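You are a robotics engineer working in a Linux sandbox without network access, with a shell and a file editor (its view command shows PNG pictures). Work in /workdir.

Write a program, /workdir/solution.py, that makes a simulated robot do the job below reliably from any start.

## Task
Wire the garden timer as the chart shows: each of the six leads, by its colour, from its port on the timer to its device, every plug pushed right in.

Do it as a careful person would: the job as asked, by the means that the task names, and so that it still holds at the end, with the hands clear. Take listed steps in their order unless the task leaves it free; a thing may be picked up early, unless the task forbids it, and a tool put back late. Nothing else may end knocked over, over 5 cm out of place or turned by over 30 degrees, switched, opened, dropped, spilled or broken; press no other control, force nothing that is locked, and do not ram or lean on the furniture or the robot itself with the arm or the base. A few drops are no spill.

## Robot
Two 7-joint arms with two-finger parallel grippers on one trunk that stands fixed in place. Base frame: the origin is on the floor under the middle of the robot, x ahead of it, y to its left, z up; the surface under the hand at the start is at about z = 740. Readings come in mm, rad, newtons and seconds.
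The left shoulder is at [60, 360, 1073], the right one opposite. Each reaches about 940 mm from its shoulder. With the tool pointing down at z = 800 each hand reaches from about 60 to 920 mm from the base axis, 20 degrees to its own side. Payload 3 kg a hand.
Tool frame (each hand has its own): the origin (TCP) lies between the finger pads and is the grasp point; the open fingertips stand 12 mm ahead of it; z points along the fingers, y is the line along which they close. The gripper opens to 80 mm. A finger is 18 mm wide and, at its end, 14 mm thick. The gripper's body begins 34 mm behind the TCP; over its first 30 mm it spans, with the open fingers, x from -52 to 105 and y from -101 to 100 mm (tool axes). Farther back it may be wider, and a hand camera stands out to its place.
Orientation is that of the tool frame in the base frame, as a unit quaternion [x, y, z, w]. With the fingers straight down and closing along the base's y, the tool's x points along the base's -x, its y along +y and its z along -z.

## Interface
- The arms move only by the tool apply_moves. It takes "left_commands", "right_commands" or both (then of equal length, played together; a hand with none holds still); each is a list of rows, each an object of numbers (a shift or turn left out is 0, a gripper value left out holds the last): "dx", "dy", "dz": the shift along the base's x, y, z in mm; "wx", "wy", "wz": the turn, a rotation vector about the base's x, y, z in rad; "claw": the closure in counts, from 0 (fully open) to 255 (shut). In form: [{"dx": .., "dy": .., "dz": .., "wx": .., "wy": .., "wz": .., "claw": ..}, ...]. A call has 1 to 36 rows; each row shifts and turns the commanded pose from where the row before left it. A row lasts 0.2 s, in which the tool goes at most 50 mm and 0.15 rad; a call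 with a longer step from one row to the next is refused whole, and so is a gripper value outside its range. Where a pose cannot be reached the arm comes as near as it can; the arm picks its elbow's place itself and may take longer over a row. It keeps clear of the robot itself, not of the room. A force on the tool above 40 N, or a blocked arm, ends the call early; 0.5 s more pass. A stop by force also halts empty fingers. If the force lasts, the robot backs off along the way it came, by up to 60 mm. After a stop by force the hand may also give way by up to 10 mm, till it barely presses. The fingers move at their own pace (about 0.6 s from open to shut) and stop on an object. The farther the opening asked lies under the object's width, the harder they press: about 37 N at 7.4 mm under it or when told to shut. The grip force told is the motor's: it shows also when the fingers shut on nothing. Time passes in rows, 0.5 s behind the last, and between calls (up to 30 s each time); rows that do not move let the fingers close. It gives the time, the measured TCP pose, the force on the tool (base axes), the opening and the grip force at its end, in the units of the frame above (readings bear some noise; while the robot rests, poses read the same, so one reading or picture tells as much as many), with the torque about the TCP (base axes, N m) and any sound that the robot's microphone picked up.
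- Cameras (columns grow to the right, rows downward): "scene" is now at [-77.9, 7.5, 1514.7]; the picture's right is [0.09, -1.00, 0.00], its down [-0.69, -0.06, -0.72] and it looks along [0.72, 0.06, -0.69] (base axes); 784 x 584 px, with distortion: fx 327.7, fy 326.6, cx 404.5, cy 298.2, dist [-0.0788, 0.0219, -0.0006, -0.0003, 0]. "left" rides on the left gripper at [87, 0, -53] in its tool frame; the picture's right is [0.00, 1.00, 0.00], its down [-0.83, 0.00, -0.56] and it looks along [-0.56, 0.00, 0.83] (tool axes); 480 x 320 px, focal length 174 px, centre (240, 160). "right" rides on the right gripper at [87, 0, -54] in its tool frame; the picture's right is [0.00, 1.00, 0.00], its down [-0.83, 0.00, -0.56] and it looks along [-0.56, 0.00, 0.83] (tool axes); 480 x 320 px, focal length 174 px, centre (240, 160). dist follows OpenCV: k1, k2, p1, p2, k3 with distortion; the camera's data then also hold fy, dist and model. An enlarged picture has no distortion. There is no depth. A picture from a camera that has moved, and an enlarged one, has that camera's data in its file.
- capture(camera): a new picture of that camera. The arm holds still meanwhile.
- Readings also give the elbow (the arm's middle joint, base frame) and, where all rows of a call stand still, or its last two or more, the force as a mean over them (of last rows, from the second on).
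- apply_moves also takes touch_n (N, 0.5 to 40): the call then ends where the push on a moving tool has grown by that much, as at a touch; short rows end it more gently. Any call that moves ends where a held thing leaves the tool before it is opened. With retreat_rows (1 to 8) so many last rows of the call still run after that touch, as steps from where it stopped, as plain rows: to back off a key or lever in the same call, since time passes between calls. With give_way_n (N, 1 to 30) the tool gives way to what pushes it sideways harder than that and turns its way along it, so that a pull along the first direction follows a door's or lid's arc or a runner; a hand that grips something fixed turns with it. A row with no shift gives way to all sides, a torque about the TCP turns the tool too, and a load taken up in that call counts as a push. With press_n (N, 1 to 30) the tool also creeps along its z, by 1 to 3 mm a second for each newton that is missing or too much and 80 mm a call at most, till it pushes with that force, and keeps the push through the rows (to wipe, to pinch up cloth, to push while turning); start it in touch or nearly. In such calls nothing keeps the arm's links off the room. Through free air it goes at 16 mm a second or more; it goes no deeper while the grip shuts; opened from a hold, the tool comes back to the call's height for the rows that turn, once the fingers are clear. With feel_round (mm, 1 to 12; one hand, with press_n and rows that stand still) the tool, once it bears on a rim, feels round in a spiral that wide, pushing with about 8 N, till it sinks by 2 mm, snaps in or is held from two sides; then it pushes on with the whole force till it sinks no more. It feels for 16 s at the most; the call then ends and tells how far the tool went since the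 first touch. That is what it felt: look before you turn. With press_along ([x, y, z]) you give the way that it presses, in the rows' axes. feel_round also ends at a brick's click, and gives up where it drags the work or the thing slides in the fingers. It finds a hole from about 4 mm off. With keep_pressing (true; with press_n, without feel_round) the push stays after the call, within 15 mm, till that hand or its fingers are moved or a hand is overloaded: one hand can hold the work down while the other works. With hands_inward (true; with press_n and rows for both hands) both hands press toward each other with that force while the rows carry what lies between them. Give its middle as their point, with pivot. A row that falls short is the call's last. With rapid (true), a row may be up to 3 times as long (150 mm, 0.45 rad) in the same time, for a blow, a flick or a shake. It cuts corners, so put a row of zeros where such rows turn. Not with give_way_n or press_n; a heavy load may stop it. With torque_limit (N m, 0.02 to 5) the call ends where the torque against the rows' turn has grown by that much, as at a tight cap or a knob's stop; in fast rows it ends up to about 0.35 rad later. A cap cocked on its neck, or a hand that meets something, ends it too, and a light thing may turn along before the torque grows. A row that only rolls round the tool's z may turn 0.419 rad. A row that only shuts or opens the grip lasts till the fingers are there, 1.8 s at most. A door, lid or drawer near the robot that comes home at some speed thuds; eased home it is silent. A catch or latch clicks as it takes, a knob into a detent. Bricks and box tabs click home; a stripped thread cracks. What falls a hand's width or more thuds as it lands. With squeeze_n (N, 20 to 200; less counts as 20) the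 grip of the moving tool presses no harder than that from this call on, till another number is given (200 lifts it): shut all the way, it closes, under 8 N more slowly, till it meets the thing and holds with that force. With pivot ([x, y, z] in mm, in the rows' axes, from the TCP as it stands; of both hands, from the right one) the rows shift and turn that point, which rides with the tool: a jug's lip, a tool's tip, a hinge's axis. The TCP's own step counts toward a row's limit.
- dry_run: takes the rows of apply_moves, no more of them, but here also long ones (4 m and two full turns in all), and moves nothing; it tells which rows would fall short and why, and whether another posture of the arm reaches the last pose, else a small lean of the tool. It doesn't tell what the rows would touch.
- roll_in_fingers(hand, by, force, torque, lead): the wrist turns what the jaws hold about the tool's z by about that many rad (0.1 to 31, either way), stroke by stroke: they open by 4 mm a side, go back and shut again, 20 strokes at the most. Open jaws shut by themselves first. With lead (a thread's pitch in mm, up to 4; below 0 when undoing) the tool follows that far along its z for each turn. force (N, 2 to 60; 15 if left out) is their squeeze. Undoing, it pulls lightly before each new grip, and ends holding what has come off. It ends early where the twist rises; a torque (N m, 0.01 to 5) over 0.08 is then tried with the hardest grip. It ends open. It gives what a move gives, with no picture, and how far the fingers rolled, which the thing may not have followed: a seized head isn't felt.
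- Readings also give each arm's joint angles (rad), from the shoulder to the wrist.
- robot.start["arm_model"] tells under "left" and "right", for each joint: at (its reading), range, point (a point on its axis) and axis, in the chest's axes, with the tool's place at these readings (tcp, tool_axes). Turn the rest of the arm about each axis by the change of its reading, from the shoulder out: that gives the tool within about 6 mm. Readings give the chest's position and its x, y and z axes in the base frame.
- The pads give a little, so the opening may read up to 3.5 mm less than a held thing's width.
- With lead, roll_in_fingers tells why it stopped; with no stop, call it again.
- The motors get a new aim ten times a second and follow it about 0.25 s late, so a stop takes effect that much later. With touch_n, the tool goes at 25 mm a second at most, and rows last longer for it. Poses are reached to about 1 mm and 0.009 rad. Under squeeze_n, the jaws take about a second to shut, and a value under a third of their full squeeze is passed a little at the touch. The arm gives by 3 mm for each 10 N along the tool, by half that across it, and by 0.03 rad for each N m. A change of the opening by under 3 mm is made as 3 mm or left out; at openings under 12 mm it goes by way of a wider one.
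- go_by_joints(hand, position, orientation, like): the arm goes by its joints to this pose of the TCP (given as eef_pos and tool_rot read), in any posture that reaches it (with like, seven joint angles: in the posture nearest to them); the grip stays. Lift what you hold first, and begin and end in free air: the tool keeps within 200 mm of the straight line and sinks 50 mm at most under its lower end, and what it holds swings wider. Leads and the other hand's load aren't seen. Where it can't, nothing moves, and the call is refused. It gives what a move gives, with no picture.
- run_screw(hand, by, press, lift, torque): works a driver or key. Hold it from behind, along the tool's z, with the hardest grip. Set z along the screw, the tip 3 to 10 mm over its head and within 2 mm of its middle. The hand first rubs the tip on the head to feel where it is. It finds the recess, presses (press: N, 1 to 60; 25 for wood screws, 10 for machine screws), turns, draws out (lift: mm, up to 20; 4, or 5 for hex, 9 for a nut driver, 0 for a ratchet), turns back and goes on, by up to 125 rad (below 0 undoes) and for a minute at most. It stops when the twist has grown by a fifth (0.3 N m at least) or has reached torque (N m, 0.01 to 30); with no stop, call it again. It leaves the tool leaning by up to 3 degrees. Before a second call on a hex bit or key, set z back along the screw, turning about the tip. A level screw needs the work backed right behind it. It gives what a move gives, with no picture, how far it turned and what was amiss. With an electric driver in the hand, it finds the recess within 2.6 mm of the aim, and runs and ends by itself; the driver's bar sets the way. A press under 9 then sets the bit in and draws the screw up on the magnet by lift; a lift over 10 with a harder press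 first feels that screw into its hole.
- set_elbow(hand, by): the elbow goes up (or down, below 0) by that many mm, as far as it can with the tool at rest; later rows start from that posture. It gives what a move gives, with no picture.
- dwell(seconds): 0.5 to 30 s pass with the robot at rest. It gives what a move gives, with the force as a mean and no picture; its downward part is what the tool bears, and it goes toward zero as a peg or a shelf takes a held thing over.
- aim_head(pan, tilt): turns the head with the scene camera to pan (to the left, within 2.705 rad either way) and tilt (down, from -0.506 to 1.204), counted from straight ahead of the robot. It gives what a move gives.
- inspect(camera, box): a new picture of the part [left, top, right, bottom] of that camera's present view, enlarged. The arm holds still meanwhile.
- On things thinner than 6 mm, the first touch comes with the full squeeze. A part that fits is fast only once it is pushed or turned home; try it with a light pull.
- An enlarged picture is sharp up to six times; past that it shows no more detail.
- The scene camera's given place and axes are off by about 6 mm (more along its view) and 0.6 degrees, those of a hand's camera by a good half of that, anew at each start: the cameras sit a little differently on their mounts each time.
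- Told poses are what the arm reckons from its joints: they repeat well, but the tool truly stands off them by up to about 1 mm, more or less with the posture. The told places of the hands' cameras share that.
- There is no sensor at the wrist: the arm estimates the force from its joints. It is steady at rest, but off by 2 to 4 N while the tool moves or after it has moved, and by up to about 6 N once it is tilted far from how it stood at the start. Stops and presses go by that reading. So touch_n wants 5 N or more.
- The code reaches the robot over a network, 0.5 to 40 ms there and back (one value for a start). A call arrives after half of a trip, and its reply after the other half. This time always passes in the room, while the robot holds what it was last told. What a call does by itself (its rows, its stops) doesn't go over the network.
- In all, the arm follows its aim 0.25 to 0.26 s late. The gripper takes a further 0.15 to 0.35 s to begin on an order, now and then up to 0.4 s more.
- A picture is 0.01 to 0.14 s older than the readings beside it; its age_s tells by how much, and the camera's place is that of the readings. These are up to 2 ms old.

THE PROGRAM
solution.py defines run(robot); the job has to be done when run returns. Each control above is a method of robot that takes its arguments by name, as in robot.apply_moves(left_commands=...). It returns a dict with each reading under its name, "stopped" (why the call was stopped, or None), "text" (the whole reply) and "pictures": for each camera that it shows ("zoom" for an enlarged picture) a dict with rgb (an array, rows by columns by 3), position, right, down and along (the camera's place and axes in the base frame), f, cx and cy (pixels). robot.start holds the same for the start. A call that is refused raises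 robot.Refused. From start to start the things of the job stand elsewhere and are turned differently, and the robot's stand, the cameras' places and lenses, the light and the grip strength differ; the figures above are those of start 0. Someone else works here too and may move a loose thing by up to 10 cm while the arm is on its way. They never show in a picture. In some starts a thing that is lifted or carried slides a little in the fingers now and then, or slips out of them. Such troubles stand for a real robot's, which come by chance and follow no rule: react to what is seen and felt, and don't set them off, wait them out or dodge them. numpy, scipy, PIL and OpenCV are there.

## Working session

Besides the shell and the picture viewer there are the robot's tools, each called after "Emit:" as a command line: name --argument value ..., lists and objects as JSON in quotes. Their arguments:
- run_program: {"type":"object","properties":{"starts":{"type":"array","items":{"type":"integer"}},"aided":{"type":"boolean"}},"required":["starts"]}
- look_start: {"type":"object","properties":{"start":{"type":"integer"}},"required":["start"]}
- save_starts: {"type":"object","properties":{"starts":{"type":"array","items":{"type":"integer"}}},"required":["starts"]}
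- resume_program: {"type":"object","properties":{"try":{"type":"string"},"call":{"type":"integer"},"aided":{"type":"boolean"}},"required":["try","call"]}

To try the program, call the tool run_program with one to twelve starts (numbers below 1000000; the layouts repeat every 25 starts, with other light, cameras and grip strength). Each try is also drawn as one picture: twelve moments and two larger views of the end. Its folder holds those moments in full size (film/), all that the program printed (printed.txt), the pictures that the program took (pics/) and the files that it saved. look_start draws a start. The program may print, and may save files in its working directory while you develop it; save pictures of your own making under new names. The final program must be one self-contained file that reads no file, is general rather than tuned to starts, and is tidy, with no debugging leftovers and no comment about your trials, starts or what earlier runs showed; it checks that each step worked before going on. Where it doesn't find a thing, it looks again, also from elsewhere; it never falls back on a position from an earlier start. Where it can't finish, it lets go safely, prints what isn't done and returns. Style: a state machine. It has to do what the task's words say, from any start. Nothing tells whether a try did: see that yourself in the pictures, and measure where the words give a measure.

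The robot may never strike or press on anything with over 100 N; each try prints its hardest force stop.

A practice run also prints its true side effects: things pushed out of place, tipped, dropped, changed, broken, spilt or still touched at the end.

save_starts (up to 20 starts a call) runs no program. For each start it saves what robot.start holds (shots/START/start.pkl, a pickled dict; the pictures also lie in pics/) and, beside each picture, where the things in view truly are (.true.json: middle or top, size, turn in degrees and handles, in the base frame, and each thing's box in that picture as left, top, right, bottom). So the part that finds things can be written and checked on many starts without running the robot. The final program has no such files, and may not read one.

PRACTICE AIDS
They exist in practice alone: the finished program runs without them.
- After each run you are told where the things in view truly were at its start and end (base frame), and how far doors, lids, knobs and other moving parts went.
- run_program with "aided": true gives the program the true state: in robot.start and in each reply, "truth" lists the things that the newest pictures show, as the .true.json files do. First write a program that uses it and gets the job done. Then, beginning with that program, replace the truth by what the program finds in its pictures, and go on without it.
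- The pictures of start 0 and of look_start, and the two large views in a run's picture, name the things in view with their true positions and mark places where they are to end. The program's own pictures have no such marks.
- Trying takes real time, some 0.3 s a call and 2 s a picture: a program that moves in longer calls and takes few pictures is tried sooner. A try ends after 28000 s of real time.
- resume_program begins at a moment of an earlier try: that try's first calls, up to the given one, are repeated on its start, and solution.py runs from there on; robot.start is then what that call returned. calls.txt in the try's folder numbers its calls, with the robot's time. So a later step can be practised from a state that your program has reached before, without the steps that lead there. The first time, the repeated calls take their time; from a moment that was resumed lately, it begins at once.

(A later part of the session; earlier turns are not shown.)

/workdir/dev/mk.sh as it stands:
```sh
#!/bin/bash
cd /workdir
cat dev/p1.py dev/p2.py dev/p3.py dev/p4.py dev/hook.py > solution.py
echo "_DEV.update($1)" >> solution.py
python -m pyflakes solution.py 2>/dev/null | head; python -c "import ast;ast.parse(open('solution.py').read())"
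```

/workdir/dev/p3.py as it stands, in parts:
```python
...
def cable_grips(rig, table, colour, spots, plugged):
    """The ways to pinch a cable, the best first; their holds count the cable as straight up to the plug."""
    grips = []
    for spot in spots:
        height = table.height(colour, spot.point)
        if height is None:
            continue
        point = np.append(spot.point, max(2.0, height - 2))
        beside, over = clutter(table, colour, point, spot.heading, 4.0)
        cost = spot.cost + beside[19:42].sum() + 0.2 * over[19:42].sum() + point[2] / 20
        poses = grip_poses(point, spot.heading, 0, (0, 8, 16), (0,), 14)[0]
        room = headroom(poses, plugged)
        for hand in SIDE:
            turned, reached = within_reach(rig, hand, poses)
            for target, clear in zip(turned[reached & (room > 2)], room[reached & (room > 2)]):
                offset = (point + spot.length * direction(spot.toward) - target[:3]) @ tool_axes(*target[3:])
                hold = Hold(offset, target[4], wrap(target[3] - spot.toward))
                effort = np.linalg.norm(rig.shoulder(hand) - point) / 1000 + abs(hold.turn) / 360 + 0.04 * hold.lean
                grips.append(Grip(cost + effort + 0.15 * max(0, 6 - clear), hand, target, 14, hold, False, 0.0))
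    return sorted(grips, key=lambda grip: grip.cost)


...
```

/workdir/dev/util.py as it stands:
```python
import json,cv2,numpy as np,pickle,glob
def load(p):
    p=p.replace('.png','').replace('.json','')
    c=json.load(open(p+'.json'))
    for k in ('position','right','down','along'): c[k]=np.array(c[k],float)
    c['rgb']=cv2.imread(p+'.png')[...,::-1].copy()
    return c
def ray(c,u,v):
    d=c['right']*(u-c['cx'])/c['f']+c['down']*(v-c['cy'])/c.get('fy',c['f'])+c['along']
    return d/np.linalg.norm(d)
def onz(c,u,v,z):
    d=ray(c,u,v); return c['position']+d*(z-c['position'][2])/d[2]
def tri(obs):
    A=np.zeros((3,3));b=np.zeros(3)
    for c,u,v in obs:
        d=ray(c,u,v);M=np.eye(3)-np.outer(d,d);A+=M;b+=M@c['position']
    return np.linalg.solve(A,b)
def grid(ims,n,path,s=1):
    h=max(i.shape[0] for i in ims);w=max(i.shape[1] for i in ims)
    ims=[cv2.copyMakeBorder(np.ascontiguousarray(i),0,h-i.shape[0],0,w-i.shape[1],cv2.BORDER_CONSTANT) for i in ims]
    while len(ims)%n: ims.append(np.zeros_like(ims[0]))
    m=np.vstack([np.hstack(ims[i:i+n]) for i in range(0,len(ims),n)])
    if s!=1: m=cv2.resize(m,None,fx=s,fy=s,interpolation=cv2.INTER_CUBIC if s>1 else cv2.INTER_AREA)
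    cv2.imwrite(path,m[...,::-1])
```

```bash
cd /workdir/dev && cat t9.py; cat brief.sh; ls /workdir/runs | tail -20; timeout 500 python t9.py 032_start60:1 032_start58:1 032_start55:1 032_start50:1 032_start54:1 2>&1 | tail -60
```

```text
from off import *
for run,n in [a.split(':') for a in sys.argv[1:]]:
    w=world(run,int(n)); w.pressed={s:[-1] for s in w.plugged}; w.plugged={s:-1 for s in w.plugged}
    t=time.time(); w.choose(); 
    print(run,n,' '.join(f'{c[:3]}{np.round(w.table.middle_of(c)).astype(int).tolist()}u{w.loose_leads_on(c)}'+''.join(f'b{s.grip.cost:.1f}' for s in w.bend_steps(c,0)) for c in sorted(w.loose,key=w.turn_of)))
    show(w.step)
#!/bin/bash
# compact log: one line per round
python3 - "$@" <<'P'
import sys,re
for d in sys.argv[1:]:
    print('==',d); line=''; last={}
    for l in open(f'/workdir/runs/{d}/log.txt'):
        m=re.match(r'#(\d+) t(\d+) \d+s (\w+) (.*)',l)
        if not m: continue
        c,t,n,x=m.groups(); err=x.split('!!!')[1] if '!!!' in x else ''
        if n=='survey':
            print(line); line=f'#{c} '+' '.join(x.split()[:3])
            odd=[]
            for s in x.split('|')[0].split()[3:]:
                if ':' in s and '/' in s:
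                    k,v=s.split(':'); sc,o=map(float,v.split('/'))
                    if sc<.6 or k not in last or abs(o-last[k])>0.7: odd.append(k+':'+(f'{sc}/' if sc<.9 else '')+str(o)); last[k]=o
            line+=' '+' '.join(odd)
        elif n=='choose':
            q=re.sub(r' (plug|cover) .*','',x.split('!!!')[0]); q=re.sub(r'(\.\d)(?=[,\]])','',q).replace('cost ','').replace(', ',','); line+=' '+q.strip()
        elif n=='approach' and not err: line+=' ~'+x.split('cost ')[1].split()[0].split('/')[1]+x.split('cost ')[1].split()[1][0]
        elif n=='press_home': line+=' H'+''.join(re.findall(r'\([-\d.,]+\)',x)[-1:])
        elif n=='insert': line+=' P'+''.join(re.findall(r'\([-\d.,]+\)',x)[-1:])+(re.search(r':(\S+)',x).group(1) if re.search(r':(\S+)',x) else '')
        elif n in('lay_out','lay_down','haul_in','reach_tail','slip_free'): line+=' '+n
        if err: line+=f' !{n}:{err.strip()[:60]}'
    print(line)
P
030_start28
030_start29
030_start31
030_start32
030_start34
030_start35
030_start36
031_start28
032_start50
032_start51
032_start52
032_start53
032_start54
032_start55
032_start56
032_start57
032_start58
032_start59
032_start60
032_start61
032_start60 1 bla[-47, -187]u0 yel[-210, 211]u0b1.7 red[-76, 147]u0b1.7 blu[-195, -136]u0b1.8 whi[-133, 112]u0b1.9 gre[-134, -215]u0b1.9
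  black->24 V right 12.3/2.1 direct [-80.7, -67.0, 16.4, 106.5, 0.0, -12.0]
032_start58 1 red[-67, 245]u0b1.9 yel[-211, 116]u0b3.1 blu[-211, -245]u0b3.4 bla[-74, -88]u0b2.3 whi[-127, 172]u0b2.0 gre[-130, -182]u0b1.6
  red->None left 1.9/1.9 CABLE [-87.3, 384.6, 12.0, -162.4, 0.0, 0.0]
032_start55 1 yel[-205, 154]u0b1.8 red[-79, 140]u0b1.9 bla[-79, -154]u0b2.7 blu[-179, -288]u0b1.8 gre[-115, -206]u0b1.8 whi[-94, 260]u1b2.1
  red->None left 1.9/1.9 CABLE [-144.9, 275.4, 12.0, 18.4, 0.0, 0.0]
032_start50 1 red[-64, 203]u0b1.8 blu[-196, -273]u0b1.7 whi[-194, 105]u0b2.0 yel[-122, 113]u0b1.9 bla[-71, -154]u1b3.6 gre[-129, -252]u1b1.7
  red->None left 1.8/1.8 CABLE [-61.9, 344.2, 12.0, 6.8, 0.0, 0.0]
032_start54 1 blu[-220, -163]u0b1.8 red[-78, 172]u0b1.9 yel[-182, 234]u0b1.8 gre[-106, -163]u0b4.1 whi[-131, 250]u0b1.9 bla[-73, -148]u1b2.4
  red->None left 1.9/1.9 CABLE [-68.3, 313.2, 12.0, 15.1, 0.0, 0.0]
```

```bash
cd /workdir/dev && cat show.py off.py; ./brief.sh 032_start60 | head -12; python show.py 032_start60 1 1 'top01.jpg' 
```

```text
import sys,glob
from util import *
d=sys.argv[1]; n=int(sys.argv[2]); s=float(sys.argv[3])
fs=[f for p in sys.argv[4:] for f in sorted(glob.glob(f'/workdir/runs/{d}/{p}'))]
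ims=[]
for f in fs:
    im=cv2.imread(f)[...,::-1].copy(); cv2.putText(im,f.split('/')[-1][:-4],(3,14),0,0.5,(255,0,255),1); ims.append(im)
grid(ims,n,'/workdir/dev/v/a.png',s)
from util import *
import os,time,sys
exec(''.join(open(f'/workdir/dev/p{i}.py').read() for i in (1,2,3,4)))
PAL=np.array([[0,200,0],[255,230,0],[255,0,0],[0,80,255],[255,255,255],[0,0,0]])
def paint(T):
    im=np.full(T.shape+(3,),120,np.uint8)
    for lv,layer in zip(T.LEVELS,T.solid):
        for i in range(6): im[(layer>>i)&1>0]=PAL[i] if lv<8 else (PAL[i]*0.55+np.array([110,50,110])).astype(np.uint8)
    return im
class FakeRig:
    def __init__(s,fr): s.frame=fr
    shoulder=Rig.shoulder
def world(run,n):
    s=pickle.load(open(f'/workdir/runs/{run}/state{n:02d}.pkl','rb')); fr=Frame(*s['frame'])
    top=TableTop(*s['top'][:2])
    S=[Sight(View(p,fr,s['fix'][c]),top,h) for p,c,h in pickle.load(open(f'/workdir/runs/{run}/survey{n:02d}.pkl','rb'))]
    w=Wiring.__new__(Wiring); w.rig=FakeRig(fr); w.top=top; w.plugged=s['plugged']; w.failures={c:[Failure(*x) for x in s['failures'][c]] if isinstance(s['failures'],dict) else [] for c in COLOURS}
    for k,v in s.get('more',dict(laid_out=Counter(),tries=Counter())).items(): setattr(w,k,v)
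    w.rounds=n; w.__dict__.setdefault('last_colour',None); w.__dict__.setdefault('waiting',{}); w.blind_rounds=0; w.pressed={k:v if isinstance(v,list) else [v] for k,v in w.pressed.items()}
    w.table=TableMap(S,(top.front,-590),(30,590))
    w.loose={c:w.table.plugs(c,w.plugged) for c,pair in CHART.items() if not set(pair)<=set(w.plugged)}
    return w
def F(x): return np.round(np.array(x,float),1).tolist()
def show(st): print(f'  {st.colour}->{st.socket} {st.grip.hand} {st.cost:.1f}/{st.grip.cost:.1f} {"CABLE" if st.spots else "direct" if st.grip.direct else "RELAY"} {F(st.grip.pose)}')
import glob,json,re
def near(run,n):
    """the three close-ups of round n, as sights"""
    d=f'/workdir/runs/{run}/'; s=pickle.load(open(d+f'state{n:02d}.pkl','rb')); fr=Frame(*s['frame']); top=TableTop(*s['top'][:2])
    L=open(d+'log.txt').read(); L=L[L.index(f'survey R{n} '):]
    m=re.search(r'#(\d+) \S+ \S+ approach (\w+)->.*? (left|right) cost .*?\[(.*?)\]',L); c0=int(m.group(1)); hand=m.group(3); tg=np.array(eval(m.group(4)))
    ins=[int(l.split()[0]) for l in open(d+'calls.txt') if l.split()[-1]=='inspect']
    pics=sorted(glob.glob(d+'pics/*_zoom.png'),key=lambda f:int(f.split('/')[-1].split('_')[0]))
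    S=[]
    for k in [i for i,c in enumerate(ins) if c>c0][:3]:
        j=json.load(open(pics[k][:-3]+'json')); p={a:np.array(b) if isinstance(b,list) else b for a,b in j.items()}; p['rgb']=cv2.imread(pics[k])[...,::-1].copy()
        v=View(p,fr,s['fix'][hand]); off,ax=s['mount'][hand]; axes=v.axes@ax.T
        S.append(Sight(v,top,(v.position-axes@off,axes,20)))
    return S,tg,m.group(2)
def classes(s):
    im=np.full(s.view.rgb.shape,120,np.uint8)
    for i in range(6): im[((s.exact>>i)&1>0)&(s.exact!=255)]=PAL[i]
    return im
== 032_start60

#36 R1 in 0  black->24 V right 12.3/2.1 direct [-80,-67,16,106,0,-12] ~2.1d lay_down
#61 R2 in 0  yellow->HEDGE left 1.3/1.0 direct [-189,154,14,-90,16,0] ~0.9d P(-5.1,20)0.98/0.3 H(-0.8,31)
#107 R3 in 1 yel325:-2.3 yellow->ZONE 2 left 0.7/0.7 direct [-225,113,14,-89,16,0] ~0.7d P(-2.6,21)0.98/0.9 H(-0.2,33)
#152 R4 in 2 yel54:-2.2 red->None left 8.4/3.4 BEND [-95,288,12,-26,0,0] ~4.5B lay_out
#184 R5 in 2  red->ZONE 3 left 3.6/1.9 direct [-90,484,14,-34,16,0] ~0.8d P(-3.1,22)0.99/2.2 H(-0.0,31)
#233 R6 in 3 red18:-2.1 red->ROSES left 3.2/3.2 RELAY [-152,326,14,79,16,0] ~3.2R lay_down
#262 R7 in 3  red->ROSES right 0.9/0.9 direct [-85,-30,14,10,16,0] ~0.9d P(-1.5,22)0.99/1.0 H(-0.5,30)
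#307 R8 in 4 red-247:-1.8 blue->None right 7.4/2.4 BEND [-176,-293,12,176,0,0] ~2.0B lay_out
#338 R9 in 4  blue->ZONE 4 right 2.5/0.8 direct [-84,-461,14,-28,16,0] ~0.8d P(-1.8,22)0.99/-0.9 H(-0.6,32)
#385 R10 in 5 blu-18:-2.0 blue->BEANS right 3.3/3.3 RELAY [-148,-404,14,-80,16,0] ~3.2R lay_down
```

View /workdir/dev/v/a.png

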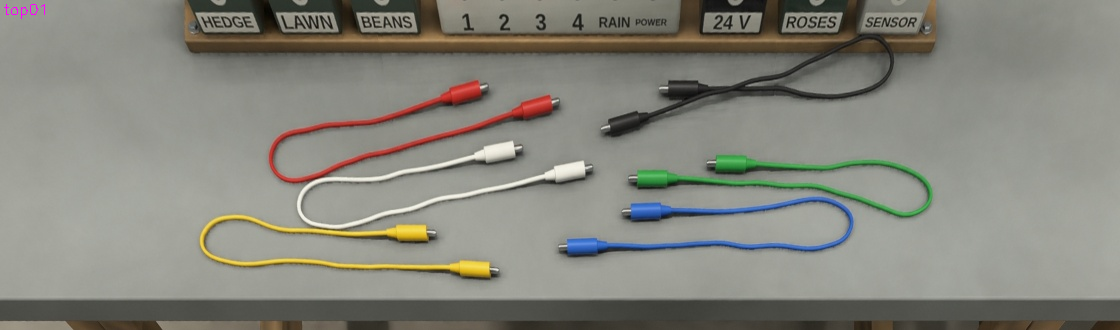

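```bash
cd /workdir/dev && sed -i 's/cost = spot.cost + beside\[19:42\].sum() + 0.2/cost = spot.cost + 2 * beside[19:42].sum() + 0.2/' p3.py && grep -n "beside\[19" p3.py && ./mk.sh "stop=70"
```

```text
142:        cost = spot.cost + 2 * beside[19:42].sum() + 0.2 * over[19:42].sum() + point[2] / 20
```

Emit:
run_program --starts '[75,76,77,78,79,80,81,82,83,84,85,86]'

```text
start 75: the program ran to its end; ended at 1412 s after 899 calls; force stops 0; side effects: none; picture: runs/033_start75/film.png
truly, at the start (base frame, mm): green lead middle [658.0, -194.0, 742.0]; green plug middle [641.0, -27.0, 746.0], turned 174.0 degrees; green plug middle [677.0, -91.0, 746.0], turned -162.0 degrees; yellow lead middle [657.0, 251.0, 742.0]; yellow plug middle [638.0, 84.0, 746.0], turned 172.0 degrees; yellow plug middle [673.0, 148.0, 746.0], turned 175.0 degrees; red lead middle [720.0, 340.0, 742.0]; red plug middle [706.0, 173.0, 746.0], turned 177.0 degrees; red plug middle [739.0, 238.0, 746.0], turned 5.0 degrees; blue lead middle [593.0, -222.0, 742.0]; blue plug middle [569.0, -56.0, 746.0], turned 47.0 degrees; blue plug middle [606.0, -119.0, 746.0], turned 129.0 degrees; white lead middle [558.0, 270.0, 742.0]; white plug middle [596.0, 107.0, 746.0], turned -167.0 degrees; white plug middle [607.0, 179.0, 746.0], turned -165.0 degrees; black lead middle [697.0, -103.0, 746.0]
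truly, at the end (base frame, mm): green lead middle [643.0, 276.0, 768.0]; green plug middle [762.0, 190.0, 787.0], turned 89.0 degrees; green plug middle [762.0, 347.0, 787.0], turned -91.0 degrees; yellow lead middle [674.0, 280.0, 762.0]; yellow plug middle [762.0, 425.0, 787.0], turned 91.0 degrees; yellow plug middle [762.0, 154.0, 787.0], turned -89.0 degrees; red lead middle [667.0, -20.0, 767.0]; red plug middle [762.0, 118.0, 787.0], turned 91.0 degrees; red plug middle [761.0, -147.0, 787.0], turned 93.0 degrees; blue lead middle [653.0, 194.0, 766.0]; blue plug middle [761.0, 82.0, 787.0], turned 88.0 degrees; blue plug middle [762.0, 269.0, 787.0], turned -87.0 degrees; white lead middle [648.0, -78.0, 763.0]; white plug middle [762.0, -225.0, 787.0], turned -91.0 degrees; white plug middle [762.0, 46.0, 787.0], turned -91.0 degrees; black lead middle [645.0, -14.0, 771.0]
All twelve plugs are right in.
rounds 23 troubles 0 t 1412.0

start 76: the program ran to its end; ended at 1502 s after 993 calls; force stops 0; side effects: none; picture: runs/033_start76/film.png
truly, at the start (base frame, mm): green lead middle [622.0, -255.0, 745.0]; green plug middle [606.0, -91.0, 746.0], turned 21.0 degrees; green plug middle [646.0, -153.0, 746.0], turned -175.0 degrees; yellow lead middle [623.0, 128.0, 745.0]; yellow plug middle [570.0, -33.0, 746.0], turned 166.0 degrees; yellow plug middle [616.0, 27.0, 746.0], turned 170.0 degrees; red lead middle [659.0, 115.0, 744.0]; red plug middle [720.0, -40.0, 746.0], turned -156.0 degrees; red plug middle [721.0, 29.0, 746.0], turned -159.0 degrees; blue lead middle [588.0, -344.0, 744.0]; blue plug middle [582.0, -178.0, 746.0], turned -9.0 degrees; blue plug middle [618.0, -241.0, 746.0], turned -3.0 degrees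; white lead middle [660.0, 109.0, 744.0]; white plug middle [643.0, -58.0, 746.0], turned 6.0 degrees; white plug middle [676.0, 8.0, 746.0], turned -6.0 degrees; black lead middle [637.0, -341.0, 742.0]
truly, at the end (base frame, mm): green lead middle [640.0, 39.0, 756.0]; green plug middle [762.0, 147.0, 787.0], turned -87.0 degrees; green plug middle [762.0, -10.0, 786.0], turned 81.0 degrees; yellow lead middle [675.0, 95.0, 770.0]; yellow plug middle [762.0, -46.0, 787.0], turned -92.0 degrees; yellow plug middle [762.0, 225.0, 787.0], turned -102.0 degrees; red lead middle [672.0, -231.0, 762.0]; red plug middle [762.0, -83.0, 787.0], turned 91.0 degrees; red plug middle [762.0, -347.0, 787.0], turned 90.0 degrees; blue lead middle [643.0, -56.0, 759.0]; blue plug middle [762.0, 69.0, 787.0], turned -87.0 degrees; blue plug middle [762.0, -118.0, 787.0], turned 59.0 degrees; white lead middle [667.0, -299.0, 766.0]; white plug middle [762.0, -425.0, 787.0], turned 91.0 degrees; white plug middle [762.0, -154.0, 787.0], turned -89.0 degrees; black lead middle [650.0, -223.0, 757.0]
take: the fingers stand 3.6 mm apart on the black lead
approach: the black plug isn't seen where it was
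approach: the black plug isn't seen where it was
approach: the fingers have no room at the white lead
All twelve plugs are right in.
rounds 26 troubles 4 t 1502.2

start 77: the program ran to its end; ended at 1479 s after 896 calls; force stops 0; side effects: none; picture: runs/033_start77/film.png
truly, at the start (base frame, mm): green lead middle [615.0, -331.0, 743.0]; green plug middle [641.0, -163.0, 746.0], turned -8.0 degrees; green plug middle [655.0, -239.0, 746.0], turned -8.0 degrees; yellow lead middle [593.0, 140.0, 742.0]; yellow plug middle [586.0, -28.0, 746.0], turned 175.0 degrees; yellow plug middle [616.0, 38.0, 746.0], turned 178.0 degrees; red lead middle [707.0, 185.0, 742.0]; red plug middle [724.0, 17.0, 746.0], turned -170.0 degrees; red plug middle [743.0, 89.0, 746.0], turned 18.0 degrees; blue lead middle [571.0, -354.0, 743.0]; blue plug middle [555.0, -189.0, 746.0], turned 3.0 degrees; blue plug middle [574.0, -250.0, 746.0], turned 13.0 degrees; white lead middle [646.0, 196.0, 742.0]; white plug middle [665.0, 29.0, 746.0], turned 63.0 degrees; white plug middle [685.0, 99.0, 746.0], turned -176.0 degrees; black lead middle [732.0, -311.0, 742.0]
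truly, at the end (base frame, mm): green lead middle [665.0, 116.0, 768.0]; green plug middle [761.0, -10.0, 787.0], turned 88.0 degrees; green plug middle [762.0, 147.0, 787.0], turned -91.0 degrees; yellow lead middle [651.0, 96.0, 764.0]; yellow plug middle [762.0, 225.0, 786.0], turned 93.0 degrees; yellow plug middle [761.0, -47.0, 787.0], turned -93.0 degrees; red lead middle [669.0, -222.0, 768.0]; red plug middle [761.0, -83.0, 787.0], turned 92.0 degrees; red plug middle [762.0, -347.0, 787.0], turned -92.0 degrees; blue lead middle [660.0, 2.0, 759.0]; blue plug middle [762.0, -118.0, 787.0], turned 88.0 degrees; blue plug middle [762.0, 69.0, 787.0], turned 89.0 degrees; white lead middle [664.0, -299.0, 767.0]; white plug middle [762.0, -154.0, 787.0], turned 90.0 degrees; white plug middle [762.0, -425.0, 787.0], turned 93.0 degrees; black lead middle [645.0, -214.0, 761.0]
bring: the green lead was held up
All twelve plugs are right in.
rounds 23 troubles 1 t 1479.4

start 78: the program ran to its end; ended at 1520 s after 964 calls; force stops 0; side effects: none; picture: runs/033_start78/film.png
truly, at the start (base frame, mm): green lead middle [709.0, -293.0, 742.0]; green plug middle [680.0, -128.0, 746.0], turned 175.0 degrees; green plug middle [719.0, -189.0, 746.0], turned -178.0 degrees; yellow lead middle [539.0, 286.0, 740.0]; yellow plug middle [593.0, 127.0, 746.0], turned -155.0 degrees; yellow plug middle [596.0, 200.0, 746.0], turned -155.0 degrees; red lead middle [667.0, 252.0, 744.0]; red plug middle [708.0, 97.0, 746.0], turned -171.0 degrees; red plug middle [728.0, 167.0, 746.0], turned 13.0 degrees; blue lead middle [556.0, -245.0, 742.0]; blue plug middle [608.0, -86.0, 746.0], turned -23.0 degrees; blue plug middle [613.0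, -159.0, 746.0], turned -21.0 degrees; white lead middle [684.0, 270.0, 742.0]; white plug middle [651.0, 106.0, 746.0], turned 171.0 degrees; white plug middle [691.0, 167.0, 746.0], turned 145.0 degrees; black lead middle [682.0, -145.0, 743.0]
truly, at the end (base frame, mm): green lead middle [655.0, 198.0, 758.0]; green plug middle [761.0, 90.0, 787.0], turned 89.0 degrees; green plug middle [762.0, 247.0, 787.0], turned 88.0 degrees; yellow lead middle [649.0, 203.0, 763.0]; yellow plug middle [761.0, 53.0, 786.0], turned -93.0 degrees; yellow plug middle [762.0, 325.0, 787.0], turned -92.0 degrees; red lead middle [662.0, -126.0, 775.0]; red plug middle [762.0, 17.0, 787.0], turned 97.0 degrees; red plug middle [762.0, -247.0, 787.0], turned -92.0 degrees; blue lead middle [653.0, 97.0, 760.0]; blue plug middle [762.0, -18.0, 787.0], turned -78.0 degrees; blue plug middle [762.0, 168.0, 787.0], turned 61.0 degrees; white lead middle [654.0, -186.0, 764.0]; white plug middle [761.0, -55.0, 787.0], turned 92.0 degrees; white plug middle [762.0, -325.0, 787.0], turned -92.0 degrees; black lead middle [670.0, -159.0, 761.0]
All twelve plugs are right in.
rounds 24 troubles 0 t 1519.7

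start 79: the program ran to its end; ended at 1394 s after 871 calls; force stops 0; side effects: none; picture: runs/033_start79/film.png
truly, at the start (base frame, mm): green lead middle [679.0, -238.0, 747.0]; green plug middle [631.0, -73.0, 746.0], turned -163.0 degrees; green plug middle [666.0, -147.0, 746.0], turned -175.0 degrees; yellow lead middle [602.0, 232.0, 742.0]; yellow plug middle [590.0, 64.0, 746.0], turned 174.0 degrees; yellow plug middle [622.0, 129.0, 746.0], turned 176.0 degrees; red lead middle [711.0, 159.0, 742.0]; red plug middle [687.0, -7.0, 746.0], turned 173.0 degrees; red plug middle [724.0, 56.0, 746.0], turned 1.0 degrees; blue lead middle [569.0, -258.0, 742.0]; blue plug middle [551.0, -91.0, 746.0], turned 10.0 degrees; blue plug middle [585.0, -155.0, 746.0], turned 152.0 degrees; white lead middle [644.0, 232.0, 742.0]; white plug middle [645.0, 64.0, 746.0], turned -168.0 degrees; white plug middle [657.0, 136.0, 746.0], turned -165.0 degrees; black lead middle [705.0, -255.0, 742.0]
truly, at the end (base frame, mm): green lead middle [639.0, 141.0, 761.0]; green plug middle [762.0, 40.0, 787.0], turned 106.0 degrees; green plug middle [762.0, 197.0, 787.0], turned 93.0 degrees; yellow lead middle [651.0, 138.0, 768.0]; yellow plug middle [762.0, 275.0, 787.0], turned 91.0 degrees; yellow plug middle [762.0, 4.0, 787.0], turned -90.0 degrees; red lead middle [667.0, -172.0, 768.0]; red plug middle [762.0, -32.0, 787.0], turned 91.0 degrees; red plug middle [762.0, -297.0, 787.0], turned -93.0 degrees; blue lead middle [659.0, 52.0, 762.0]; blue plug middle [761.0, -68.0, 787.0], turned 89.0 degrees; blue plug middle [762.0, 119.0, 787.0], turned 90.0 degrees; white lead middle [662.0, -247.0, 767.0]; white plug middle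 [761.0, -104.0, 787.0], turned 92.0 degrees; white plug middle [762.0, -375.0, 787.0], turned -90.0 degrees; black lead middle [647.0, -169.0, 764.0]
All twelve plugs are right in.
rounds 21 troubles 0 t 1394.4

start 80: the program ran to its end; ended at 1554 s after 1609 calls; force stops 0; side effects: st blue lead a on the floor; st blue lead b on the floor; picture: runs/033_start80/film.png
truly, at the start (base frame, mm): green lead middle [662.0, -256.0, 742.0]; green plug middle [652.0, -90.0, 746.0], turned 162.0 degrees; green plug middle [681.0, -152.0, 746.0], turned -2.0 degrees; yellow lead middle [581.0, 206.0, 742.0]; yellow plug middle [568.0, 38.0, 746.0], turned 172.0 degrees; yellow plug middle [601.0, 103.0, 746.0], turned 175.0 degrees; red lead middle [661.0, 183.0, 747.0]; red plug middle [728.0, 34.0, 746.0], turned -151.0 degrees; red plug middle [724.0, 107.0, 746.0], turned 32.0 degrees; blue lead middle [605.0, -330.0, 742.0]; blue plug middle [569.0, -163.0, 746.0], turned 17.0 degrees; blue plug middle [606.0, -233.0, 746.0], turned 16.0 degrees; white lead middle [682.0, 292.0, 742.0]; white plug middle [647.0, 128.0, 746.0], turned 173.0 degrees; white plug middle [688.0, 189.0, 746.0], turned 172.0 degrees; black lead middle [700.0, -168.0, 742.0]
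truly, at the end (base frame, mm): green lead middle [651.0, 176.0, 770.0]; green plug middle [761.0, 90.0, 786.0], turned 89.0 degrees; green plug middle [762.0, 246.0, 787.0], turned -51.0 degrees; yellow lead middle [654.0, 187.0, 767.0]; yellow plug middle [762.0, 325.0, 787.0], turned 92.0 degrees; yellow plug middle [762.0, 54.0, 787.0], turned -89.0 degrees; red lead middle [682.0, -116.0, 778.0]; red plug middle [762.0, 17.0, 787.0], turned -94.0 degrees; red plug middle [762.0, -247.0, 787.0], turned 91.0 degrees; blue lead middle [438.0, -135.0, 6.0]; blue plug middle [533.0, -22.0, 6.0], turned 105.0 degrees; blue plug middle [366.0, -112.0, 6.0], turned -98.0 degrees; white lead middle [661.0, -179.0, 770.0]; white plug middle [761.0, -54.0, 787.0], turned 91.0 degrees; white plug middle [762.0, -325.0, 787.0], turned 90.0 degrees; black lead middle [668.0, -76.0, 765.0]
choose: no plug or cable can be gripped
choose: no plug or cable can be gripped
choose: no plug or cable can be gripped
choose: no plug or cable can be gripped
choose: no plug or cable can be gripped
choose: no plug or cable can be gripped
choose: no plug or cable can be gripped
choose: no plug or cable can be gripped
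choose: no plug or cable can be gripped
choose: no plug or cable can be gripped
choose: no plug or cable can be gripped
choose: no plug or cable can be gripped
choose: no plug or cable can be gripped
choose: no plug or cable can be gripped
choose: no plug or cable can be gripped
choose: no plug or cable can be gripped
choose: no plug or cable can be gripped
choose: no plug or cable can be gripped
choose: no plug or cable can be gripped
choose: no plug or cable can be gripped
choose: no plug or cable can be gripped
choose: no plug or cable can be gripped
choose: no plug or cable can be gripped
choose: no plug or cable can be gripped
choose: no plug or cable can be gripped
choose: no plug or cable can be gripped
choose: no plug or cable can be gripped
choose: no plug or cable can be gripped
choose: no plug or cable can be gripped
choose: no plug or cable can be gripped
choose: no plug or cable can be gripped
choose: no plug or cable can be gripped
choose: no plug or cable can be gripped
choose: no plug or cable can be gripped
choose: no plug or cable can be gripped
choose: no plug or cable can be gripped
choose: no plug or cable can be gripped
choose: no plug or cable can be gripped
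choose: no plug or cable can be gripped
choose: no plug or cable can be gripped
choose: no plug or cable can be gripped
choose: no plug or cable can be gripped
choose: no plug or cable can be gripped
choose: no plug or cable can be gripped
choose: no plug or cable can be gripped
choose: no plug or cable can be gripped
choose: no plug or cable can be gripped
choose: no plug or cable can be gripped
choose: no plug or cable can be gripped
Not done: blue to BEANS, blue to ZONE 4
rounds 70 troubles 49 t 1553.7

start 81: the program ran to its end; ended at 1443 s after 887 calls; force stops 0; side effects: none; picture: runs/033_start81/film.png
truly, at the start (base frame, mm): green lead middle [665.0, -236.0, 744.0]; green plug middle [621.0, -73.0, 746.0], turned 12.0 degrees; green plug middle [665.0, -134.0, 746.0], turned 8.0 degrees; yellow lead middle [539.0, 200.0, 742.0]; yellow plug middle [567.0, 35.0, 746.0], turned -166.0 degrees; yellow plug middle [582.0, 106.0, 746.0], turned -166.0 degrees; red lead middle [718.0, 215.0, 742.0]; red plug middle [718.0, 47.0, 746.0], turned -178.0 degrees; red plug middle [745.0, 115.0, 746.0], turned 10.0 degrees; blue lead middle [579.0, -313.0, 742.0]; blue plug middle [578.0, -145.0, 746.0], turned 5.0 degrees; blue plug middle [606.0, -212.0, 746.0], turned 146.0 degrees; white lead middle [632.0, 183.0, 742.0]; white plug middle [658.0, 17.0, 746.0], turned -169.0 degrees; white plug middle [674.0, 88.0, 746.0], turned -170.0 degrees; black lead middle [695.0, -314.0, 742.0]
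truly, at the end (base frame, mm): green lead middle [649.0, 133.0, 758.0]; green plug middle [762.0, 40.0, 787.0], turned 82.0 degrees; green plug middle [762.0, 197.0, 787.0], turned 90.0 degrees; yellow lead middle [648.0, 150.0, 764.0]; yellow plug middle [761.0, 3.0, 787.0], turned -93.0 degrees; yellow plug middle [762.0, 275.0, 787.0], turned -90.0 degrees; red lead middle [665.0, -173.0, 766.0]; red plug middle [762.0, -33.0, 787.0], turned 92.0 degrees; red plug middle [762.0, -297.0, 787.0], turned 96.0 degrees; blue lead middle [653.0, 46.0, 762.0]; blue plug middle [762.0, -68.0, 787.0], turned 84.0 degrees; blue plug middle [762.0, 119.0, 787.0], turned 89.0 degrees; white lead middle [653.0, -225.0, 768.0]; white plug middle [761.0, -375.0, 786.0], turned 97.0 degrees; white plug middle [761.0, -104.0, 787.0], turned 89.0 degrees; black lead middle [646.0, -169.0, 765.0]
press_home: the fingers stand 0.0 mm apart behind RAIN
All twelve plugs are right in.
rounds 23 troubles 1 t 1443.2

start 82: the program ran to its end; ended at 1549 s after 961 calls; force stops 0; side effects: none; picture: runs/033_start82/film.png
truly, at the start (base frame, mm): green lead middle [652.0, -214.0, 742.0]; green plug middle [620.0, -49.0, 746.0], turned 177.0 degrees; green plug middle [660.0, -110.0, 746.0], turned -177.0 degrees; yellow lead middle [603.0, 282.0, 742.0]; yellow plug middle [575.0, 116.0, 746.0], turned 166.0 degrees; yellow plug middle [613.0, 178.0, 746.0], turned 176.0 degrees; red lead middle [697.0, 243.0, 743.0]; red plug middle [724.0, 87.0, 746.0], turned 26.0 degrees; red plug middle [742.0, 139.0, 746.0], turned -178.0 degrees; blue lead middle [572.0, -232.0, 742.0]; blue plug middle [574.0, -64.0, 746.0], turned 4.0 degrees; blue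 plug middle [600.0, -132.0, 746.0], turned 145.0 degrees; white lead middle [656.0, 192.0, 743.0]; white plug middle [653.0, 17.0, 746.0], turned -180.0 degrees; white plug middle [683.0, 101.0, 746.0], turned -179.0 degrees; black lead middle [710.0, -252.0, 742.0]
truly, at the end (base frame, mm): green lead middle [649.0, 194.0, 761.0]; green plug middle [762.0, 90.0, 787.0], turned 90.0 degrees; green plug middle [762.0, 247.0, 787.0], turned 89.0 degrees; yellow lead middle [667.0, 175.0, 764.0]; yellow plug middle [762.0, 325.0, 786.0], turned 92.0 degrees; yellow plug middle [762.0, 54.0, 787.0], turned 90.0 degrees; red lead middle [665.0, -129.0, 759.0]; red plug middle [762.0, 18.0, 787.0], turned 91.0 degrees; red plug middle [761.0, -247.0, 786.0], turned 90.0 degrees; blue lead middle [657.0, 100.0, 761.0]; blue plug middle [761.0, -18.0, 787.0], turned 89.0 degrees; blue plug middle [762.0, 169.0, 787.0], turned 90.0 degrees; white lead middle [672.0, -202.0, 764.0]; white plug middle [762.0, -54.0, 787.0], turned 90.0 degrees; white plug middle [762.0, -325.0, 787.0], turned -90.0 degrees; black lead middle [659.0, -78.0, 762.0]
All twelve plugs are right in.
rounds 24 troubles 0 t 1549.2

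start 83: the program ran to its end; ended at 1387 s after 888 calls; force stops 0; side effects: none; picture: runs/033_start83/film.png
truly, at the start (base frame, mm): green lead middle [647.0, -284.0, 742.0]; green plug middle [644.0, -116.0, 746.0], turned 167.0 degrees; green plug middle [673.0, -183.0, 746.0], turned 173.0 degrees; yellow lead middle [521.0, 153.0, 732.0]; yellow plug middle [576.0, -4.0, 746.0], turned -154.0 degrees; yellow plug middle [577.0, 69.0, 746.0], turned -154.0 degrees; red lead middle [707.0, 233.0, 742.0]; red plug middle [707.0, 66.0, 746.0], turned -177.0 degrees; red plug middle [734.0, 133.0, 746.0], turned 10.0 degrees; blue lead middle [548.0, -356.0, 742.0]; blue plug middle [573.0, -190.0, 746.0], turned -13.0 degrees; blue plug middle [590.0, -261.0, 746.0], turned -13.0 degrees; white lead middle [652.0, 166.0, 742.0]; white plug middle [624.0, 0.0, 746.0], turned 165.0 degrees; white plug middle [662.0, 62.0, 746.0], turned 176.0 degrees; black lead middle [710.0, -173.0, 742.0]
truly, at the end (base frame, mm): green lead middle [661.0, 148.0, 762.0]; green plug middle [761.0, 40.0, 787.0], turned 87.0 degrees; green plug middle [762.0, 197.0, 787.0], turned -89.0 degrees; yellow lead middle [649.0, 146.0, 766.0]; yellow plug middle [762.0, 4.0, 787.0], turned -86.0 degrees; yellow plug middle [762.0, 275.0, 786.0], turned -86.0 degrees; red lead middle [663.0, -176.0, 767.0]; red plug middle [762.0, -32.0, 787.0], turned 91.0 degrees; red plug middle [762.0, -297.0, 787.0], turned 91.0 degrees; blue lead middle [636.0, 18.0, 763.0]; blue plug middle [762.0, 119.0, 787.0], turned -90.0 degrees; blue plug middle [761.0, -67.0, 787.0], turned 84.0 degrees; white lead middle [659.0, -230.0, 765.0]; white plug middle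 [762.0, -104.0, 787.0], turned 91.0 degrees; white plug middle [762.0, -375.0, 787.0], turned 97.0 degrees; black lead middle [657.0, -144.0, 764.0]
bring: the green lead was held up
bring: the green lead was held up
All twelve plugs are right in.
rounds 23 troubles 2 t 1387.1

start 84: the program ran to its end; ended at 1762 s after 1104 calls; force stops 0; side effects: none; picture: runs/033_start84/film.png
truly, at the start (base frame, mm): green lead middle [619.0, -195.0, 742.0]; green plug middle [646.0, -29.0, 746.0], turned 156.0 degrees; green plug middle [663.0, -100.0, 746.0], turned 163.0 degrees; yellow lead middle [598.0, 314.0, 744.0]; yellow plug middle [595.0, 146.0, 746.0], turned -175.0 degrees; yellow plug middle [618.0, 212.0, 746.0], turned -174.0 degrees; red lead middle [716.0, 222.0, 742.0]; red plug middle [718.0, 55.0, 746.0], turned -178.0 degrees; red plug middle [745.0, 123.0, 746.0], turned 10.0 degrees; blue lead middle [539.0, -247.0, 742.0]; blue plug middle [562.0, -81.0, 746.0], turned -13.0 degrees; blue plug middle [580.0, -152.0, 746.0], turned -13.0 degrees; white lead middle [634.0, 311.0, 742.0]; white plug middle [662.0, 147.0, 746.0], turned 9.0 degrees; white plug middle [675.0, 215.0, 746.0], turned -172.0 degrees; black lead middle [680.0, -213.0, 742.0]
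truly, at the end (base frame, mm): green lead middle [671.0, 220.0, 758.0]; green plug middle [762.0, 90.0, 787.0], turned 89.0 degrees; green plug middle [762.0, 246.0, 787.0], turned 90.0 degrees; yellow lead middle [719.0, 216.0, 774.0]; yellow plug middle [761.0, 54.0, 787.0], turned 99.0 degrees; yellow plug middle [762.0, 325.0, 787.0], turned 91.0 degrees; red lead middle [669.0, -123.0, 758.0]; red plug middle [761.0, 17.0, 787.0], turned 93.0 degrees; red plug middle [762.0, -247.0, 787.0], turned -93.0 degrees; blue lead middle [638.0, 61.0, 763.0]; blue plug middle [762.0, 169.0, 787.0], turned -92.0 degrees; blue plug middle [761.0, -18.0, 787.0], turned -89.0 degrees; white lead middle [673.0, -163.0, 775.0]; white plug middle [761.0, -54.0, 787.0], turned 94.0 degrees; white plug middle [761.0, -324.0, 787.0], turned -93.0 degrees; black lead middle [655.0, -81.0, 759.0]
approach: the yellow plug isn't seen where it was
approach: the fingers have no room at the yellow lead
haul_in: the fingers stand 0.0 mm apart on the yellow lead
lay_out: the yellow lead was held up
press_home: the fingers stand 0.0 mm apart behind HEDGE
No plug is seen in HEDGE.
approach: the yellow plug isn't seen where it was
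approach: the yellow plug isn't seen where it was
All twelve plugs are right in.
rounds 30 troubles 7 t 1761.7

start 85: the program ran to its end; ended at 1418 s after 1573 calls; force stops 0; side effects: st yellow lead a on the floor; st yellow lead b on the floor; picture: runs/033_start85/film.png
truly, at the start (base frame, mm): green lead middle [641.0, -215.0, 742.0]; green plug middle [641.0, -42.0, 746.0], turned 173.0 degrees; green plug middle [656.0, -121.0, 746.0], turned 177.0 degrees; yellow lead middle [574.0, 302.0, 742.0]; yellow plug middle [550.0, 136.0, 746.0], turned 177.0 degrees; yellow plug middle [587.0, 199.0, 746.0], turned -180.0 degrees; red lead middle [684.0, 240.0, 742.0]; red plug middle [713.0, 74.0, 746.0], turned -167.0 degrees; red plug middle [728.0, 146.0, 746.0], turned 23.0 degrees; blue lead middle [594.0, -138.0, 742.0]; blue plug middle [573.0, 28.0, 746.0], turned 44.0 degrees; blue plug middle [608.0, -36.0, 746.0], turned 128.0 degrees; white lead middle [630.0, 208.0, 742.0]; white plug middle [648.0, 41.0, 746.0], turned 148.0 degrees; white plug middle [668.0, 112.0, 746.0], turned -173.0 degrees; black lead middle [737.0, -175.0, 748.0]
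truly, at the end (base frame, mm): green lead middle [653.0, 215.0, 762.0]; green plug middle [762.0, 140.0, 787.0], turned 88.0 degrees; green plug middle [762.0, 297.0, 787.0], turned -89.0 degrees; yellow lead middle [392.0, 336.0, 2.0]; yellow plug middle [508.0, 457.0, 6.0], turned 170.0 degrees; yellow plug middle [378.0, 462.0, 6.0], turned -16.0 degrees; red lead middle [659.0, -73.0, 770.0]; red plug middle [762.0, 68.0, 787.0], turned 91.0 degrees; red plug middle [762.0, -197.0, 787.0], turned -92.0 degrees; blue lead middle [660.0, 153.0, 761.0]; blue plug middle [761.0, 32.0, 787.0], turned 89.0 degrees; blue plug middle [762.0, 219.0, 787.0], turned -91.0 degrees; white lead middle [653.0, -134.0, 765.0]; white plug middle [762.0, -4.0, 787.0], turned 92.0 degrees; white plug middle [761.0, -275.0, 786.0], turned -95.0 degrees; black lead middle [631.0, -66.0, 771.0]
choose: no plug or cable can be gripped
choose: no plug or cable can be gripped
choose: no plug or cable can be gripped
choose: no plug or cable can be gripped
choose: no plug or cable can be gripped
choose: no plug or cable can be gripped
choose: no plug or cable can be gripped
choose: no plug or cable can be gripped
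choose: no plug or cable can be gripped
choose: no plug or cable can be gripped
choose: no plug or cable can be gripped
choose: no plug or cable can be gripped
choose: no plug or cable can be gripped
choose: no plug or cable can be gripped
choose: no plug or cable can be gripped
choose: no plug or cable can be gripped
choose: no plug or cable can be gripped
choose: no plug or cable can be gripped
choose: no plug or cable can be gripped
choose: no plug or cable can be gripped
choose: no plug or cable can be gripped
choose: no plug or cable can be gripped
choose: no plug or cable can be gripped
choose: no plug or cable can be gripped
choose: no plug or cable can be gripped
choose: no plug or cable can be gripped
choose: no plug or cable can be gripped
choose: no plug or cable can be gripped
choose: no plug or cable can be gripped
choose: no plug or cable can be gripped
choose: no plug or cable can be gripped
choose: no plug or cable can be gripped
choose: no plug or cable can be gripped
choose: no plug or cable can be gripped
choose: no plug or cable can be gripped
choose: no plug or cable can be gripped
choose: no plug or cable can be gripped
choose: no plug or cable can be gripped
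choose: no plug or cable can be gripped
choose: no plug or cable can be gripped
choose: no plug or cable can be gripped
choose: no plug or cable can be gripped
choose: no plug or cable can be gripped
choose: no plug or cable can be gripped
choose: no plug or cable can be gripped
choose: no plug or cable can be gripped
choose: no plug or cable can be gripped
choose: no plug or cable can be gripped
choose: no plug or cable can be gripped
choose: no plug or cable can be gripped
Not done: yellow to HEDGE, yellow to ZONE 2
rounds 70 troubles 50 t 1417.7

start 86: the program ran to its end; ended at 1386 s after 868 calls; force stops 0; side effects: none; picture: runs/033_start86/film.png
truly, at the start (base frame, mm): green lead middle [646.0, -384.0, 743.0]; green plug middle [636.0, -214.0, 746.0], turned 2.0 degrees; green plug middle [667.0, -286.0, 746.0], turned -5.0 degrees; yellow lead middle [524.0, 131.0, 733.0]; yellow plug middle [555.0, -33.0, 746.0], turned -165.0 degrees; yellow plug middle [570.0, 41.0, 746.0], turned -162.0 degrees; red lead middle [680.0, 25.0, 742.0]; red plug middle [625.0, -133.0, 746.0], turned 161.0 degrees; red plug middle [673.0, -78.0, 746.0], turned -12.0 degrees; blue lead middle [619.0, -400.0, 743.0]; blue plug middle [565.0, -237.0, 746.0], turned 19.0 degrees; blue plug middle [612.0, -302.0, 746.0], turned -163.0 degrees; white lead middle [578.0, 108.0, 742.0]; white plug middle [620.0, -54.0, 746.0], turned 29.0 degrees; white plug middle [630.0, 18.0, 746.0], turned -165.0 degrees; black lead middle [713.0, -330.0, 742.0]
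truly, at the end (base frame, mm): green lead middle [655.0, 103.0, 769.0]; green plug middle [761.0, -10.0, 787.0], turned -90.0 degrees; green plug middle [762.0, 147.0, 787.0], turned -89.0 degrees; yellow lead middle [666.0, 82.0, 759.0]; yellow plug middle [762.0, 225.0, 787.0], turned -89.0 degrees; yellow plug middle [761.0, -46.0, 787.0], turned -105.0 degrees; red lead middle [687.0, -209.0, 773.0]; red plug middle [761.0, -83.0, 787.0], turned 92.0 degrees; red plug middle [762.0, -347.0, 787.0], turned -91.0 degrees; blue lead middle [651.0, -7.0, 769.0]; blue plug middle [761.0, -118.0, 787.0], turned 88.0 degrees; blue plug middle [761.0, 70.0, 787.0], turned 80.0 degrees; white lead middle [656.0, -282.0, 764.0]; white plug middle [761.0, -154.0, 786.0], turned 92.0 degrees; white plug middle [761.0, -425.0, 786.0], turned -93.0 degrees; black lead middle [647.0, -193.0, 769.0]
All twelve plugs are right in.
rounds 22 troubles 0 t 1386.2
```

```bash
cd /workdir/dev && ./brief.sh 033_start80 | head -24 | cut -c1-200; ./brief.sh 033_start85 | head -24 | cut -c1-200; python show.py 033_start80 2 0.7 'top0[1-9].jpg' 'top1[0-5].jpg'
```

```text
== 033_start80

#36 R1 in 0  black->None right 2.7/2.7 BEND [-59,-273,12,-12,0,0] ~2.4B lay_out
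#65 R2 in 0  red->None left 2.0/2.0 BEND [-143,276,12,-155,0,0] ~2.0B lay_out
#93 R3 in 0  red->ZONE 3 left 3.7/1.9 direct [-88,478,14,-1,16,0] ~0.8d P(-2.6,22)0.98/-2.4 H(-0.0,32)
#137 R4 in 1 red18:-1.9 red->ROSES left 3.2/3.2 RELAY [-159,407,14,84,16,0] ~3.2R lay_down
#164 R5 in 1  red->ROSES right 2.2/2.2 direct [-74,104,16,-48,0,12] ~1.7d lay_down
#190 R6 in 1  red->ROSES right 2.4/2.4 direct [-130,29,14,-40,11,0] ~1.8d P(-2.8,22)0.96/-1.0 H(-0.8,30)
#236 R7 in 2 red18:-3.5 red-247:-2.1 white->None left 1.8/1.8 BEND [-87,396,12,-0,0,0] ~2.0B lay_out
#265 R8 in 2 red18:-2.1 black->None right 12.1/2.1 BEND [-227,-511,12,-20,0,0] ~1.9B lay_out
#295 R9 in 2  black->24 V right 3.3/1.8 direct [-78,-467,14,-1,16,0] ~0.8d P(-2.1,22)0.19/1.9 H(-1.0,31)
#340 R10 in 3 bla-169:-2.3 black->POWER right 0.7/0.7 direct [-207,-473,14,-51,16,0] ~0.7d P(-1.2,22)0.37/2.0 H(-0.8,31)
#388 R11 in 4 bla-90:-1.2 bla-169:-1.1 green->None right 2.1/2.1 BEND [-119,-364,12,3,0,0] ~2.2B lay_out
#418 R12 in 4 bla-90:-2.4 bla-169:-2.2 green->ZONE 1 right 2.7/0.8 direct [-97,-471,14,-20,16,0] ~0.8d P(-2.4,23)0.99/-0.2 H(-0.8,35)
#467 R13 in 5 gre90:-2.2 green->LAWN right 3.7/3.7 RELAY [-146,-323,14,-71,16,0] ~3.6R lay_down
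#498 R14 in 5  green->LAWN left 6.1/6.1 direct [-139,60,14,53,16,0] ~4.4d P(-0.3,21)0.99/-1.0 H(-0.2,33)
#546 R15 in 6 gre247:-2.0 gre90:-1.4 red18:-1.4 white->RAIN left 2.6/0.8 direct [-90,461,14,31,16,0] ~0.8d P(-0.7,26)0.89/0.0 H(-0.2,31)
#598 R16 in 7 whi-54:-1.3 white->SENSOR left 3.2/3.2 RELAY [-150,326,14,79,16,0] ~3.2R lay_down
#629 R17 in 7  white->SENSOR right 2.5/2.5 direct [-110,153,14,19,16,0] ~2.1d P(-1.5,22)0.45/2.5 H(-0.8,31)
#678 R18 in 8 whi-325:-2.0 yellow->None left 6.8/1.8 BEND [-201,308,12,-168,0,0] ~1.9B lay_out
#711 R19 in 8  yellow->HEDGE left 2.3/1.0 direct [-93,473,14,6,16,0] ~0.8d P(-1.9,23)0.99/-0.5 H(-0.8,30)
#759 R20 in 9 yel325:-1.5 yellow->ZONE 2 left 0.7/0.7 direct [-133,533,14,32,16,0] ~0.7d P(-1.0,24)0.98/-2.1 H(-1.3,32)
#810 R21 in 10 yel54:-1.3  !choose:no plug or cable can be gripped
#825 R22 in 10   !choose:no plug or cable can be gripped
== 033_start85

#36 R1 in 0  black->24 V right 12.3/2.1 direct [-80,-66,16,106,0,-12] ~2.2d P(-2.1,25)0.76/-0.0 H(4.5,31)
#76 R2 in 1 bla-169:0.74/-2.9 black->POWER right 2.6/2.6 direct [-62,-123,16,84,0,-12] ~2.8d P(-2.2,24)0.72/1.9 H(4.1,32)
#117 R3 in 2 bla-90:0.4/5.1 red->None left 1.8/1.8 BEND [-121,290,12,-157,0,0] ~1.8B lay_out
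#146 R4 in 2 bla-90:0.42/2.5 green->None right 1.8/1.8 BEND [-153,-371,12,168,0,0] ~1.8B lay_out
#175 R5 in 2 bla-90:0.39/6.4 red->ZONE 3 left 2.5/0.8 direct [-86,463,14,32,16,0] ~0.8d P(-2.0,26)0.99/-1.8 H(3.4,32)
#218 R6 in 3 red18:-2.4 bla-90:0.39/5.5 red->ROSES left 3.2/3.2 RELAY [-138,406,14,83,16,0] ~3.2R lay_down
#247 R7 in 3 bla-90:0.39/5.4 red->ROSES right 2.0/2.0 direct [-178,40,14,26,16,0] ~0.9d P(-1.4,21)0.99/-1.7 H(4.3,32)
#289 R8 in 4 bla-90:0.4/5.7 red-247:0.58/-3.1 white->None left 1.8/1.8 BEND [-161,263,12,4,0,0] ~1.8B lay_out
#320 R9 in 4 bla-90:0.44/4.4 green->ZONE 1 right 5.2/3.3 RELAY [-86,-466,14,-28,16,0] ~3.3R lay_down
#350 R10 in 4 bla-90:0.47/1.8 green->ZONE 1 left 2.2/0.9 direct [-108,-129,15,14,9,0] ~0.9d P(-1.4,22)0.97/-1.7 H(4.7,31)
#394 R11 in 5 gre90:-2.5 bla-90:0.85/-2.3 green->LAWN right 3.2/3.2 RELAY [-153,-314,14,-81,16,0] ~3.2R lay_down
#424 R12 in 5  green->LAWN left 0.9/0.9 direct [-100,-128,14,-0,12,0] ~0.9d P(-1.6,24)0.98/-1.1 H(4.6,32)
#470 R13 in 6 gre247:-2.5 white->RAIN left 2.6/0.8 direct [-88,468,14,20,16,0] ~0.8d P(-2.5,22)0.95/0.1 H(3.4,32)
#520 R14 in 7 whi-54:-3.4 white->SENSOR left 3.5/3.5 RELAY [-147,345,14,79,16,0] ~3.4R lay_down
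#551 R15 in 7  white->SENSOR right 2.7/2.7 direct [-138,136,21,20,13,0] ~2.6d P(-0.7,25)0.99/3.9 H(4.0,32)
#599 R16 in 8 whi-54:-2.3 whi-325:-1.5 blue->None right 6.9/1.9 BEND [-185,-301,12,174,0,0] ~1.8B lay_out
#632 R17 in 8  blue->ZONE 4 right 2.5/0.8 direct [-89,-458,14,-23,16,0] ~0.8d P(-1.1,24)0.98/-0.5 H(5.0,30)
#678 R18 in 9 blu-18:0.71/-2.1 blue->BEANS right 3.2/3.2 RELAY [-137,-384,14,-80,16,0] ~3.2R lay_down
#710 R19 in 9  blue->BEANS left 4.4/4.4 direct [-160,-5,14,7,16,0] ~2.7d P(1.6,24)0.90/-0.2 H(4.5,33)
#757 R20 in 10 blu169:-2.2 whi-54:-3.1  !choose:no plug or cable can be gripped
#772 R21 in 10   !choose:no plug or cable can be gripped
#789 R22 in 10   !choose:no plug or cable can be gripped
```

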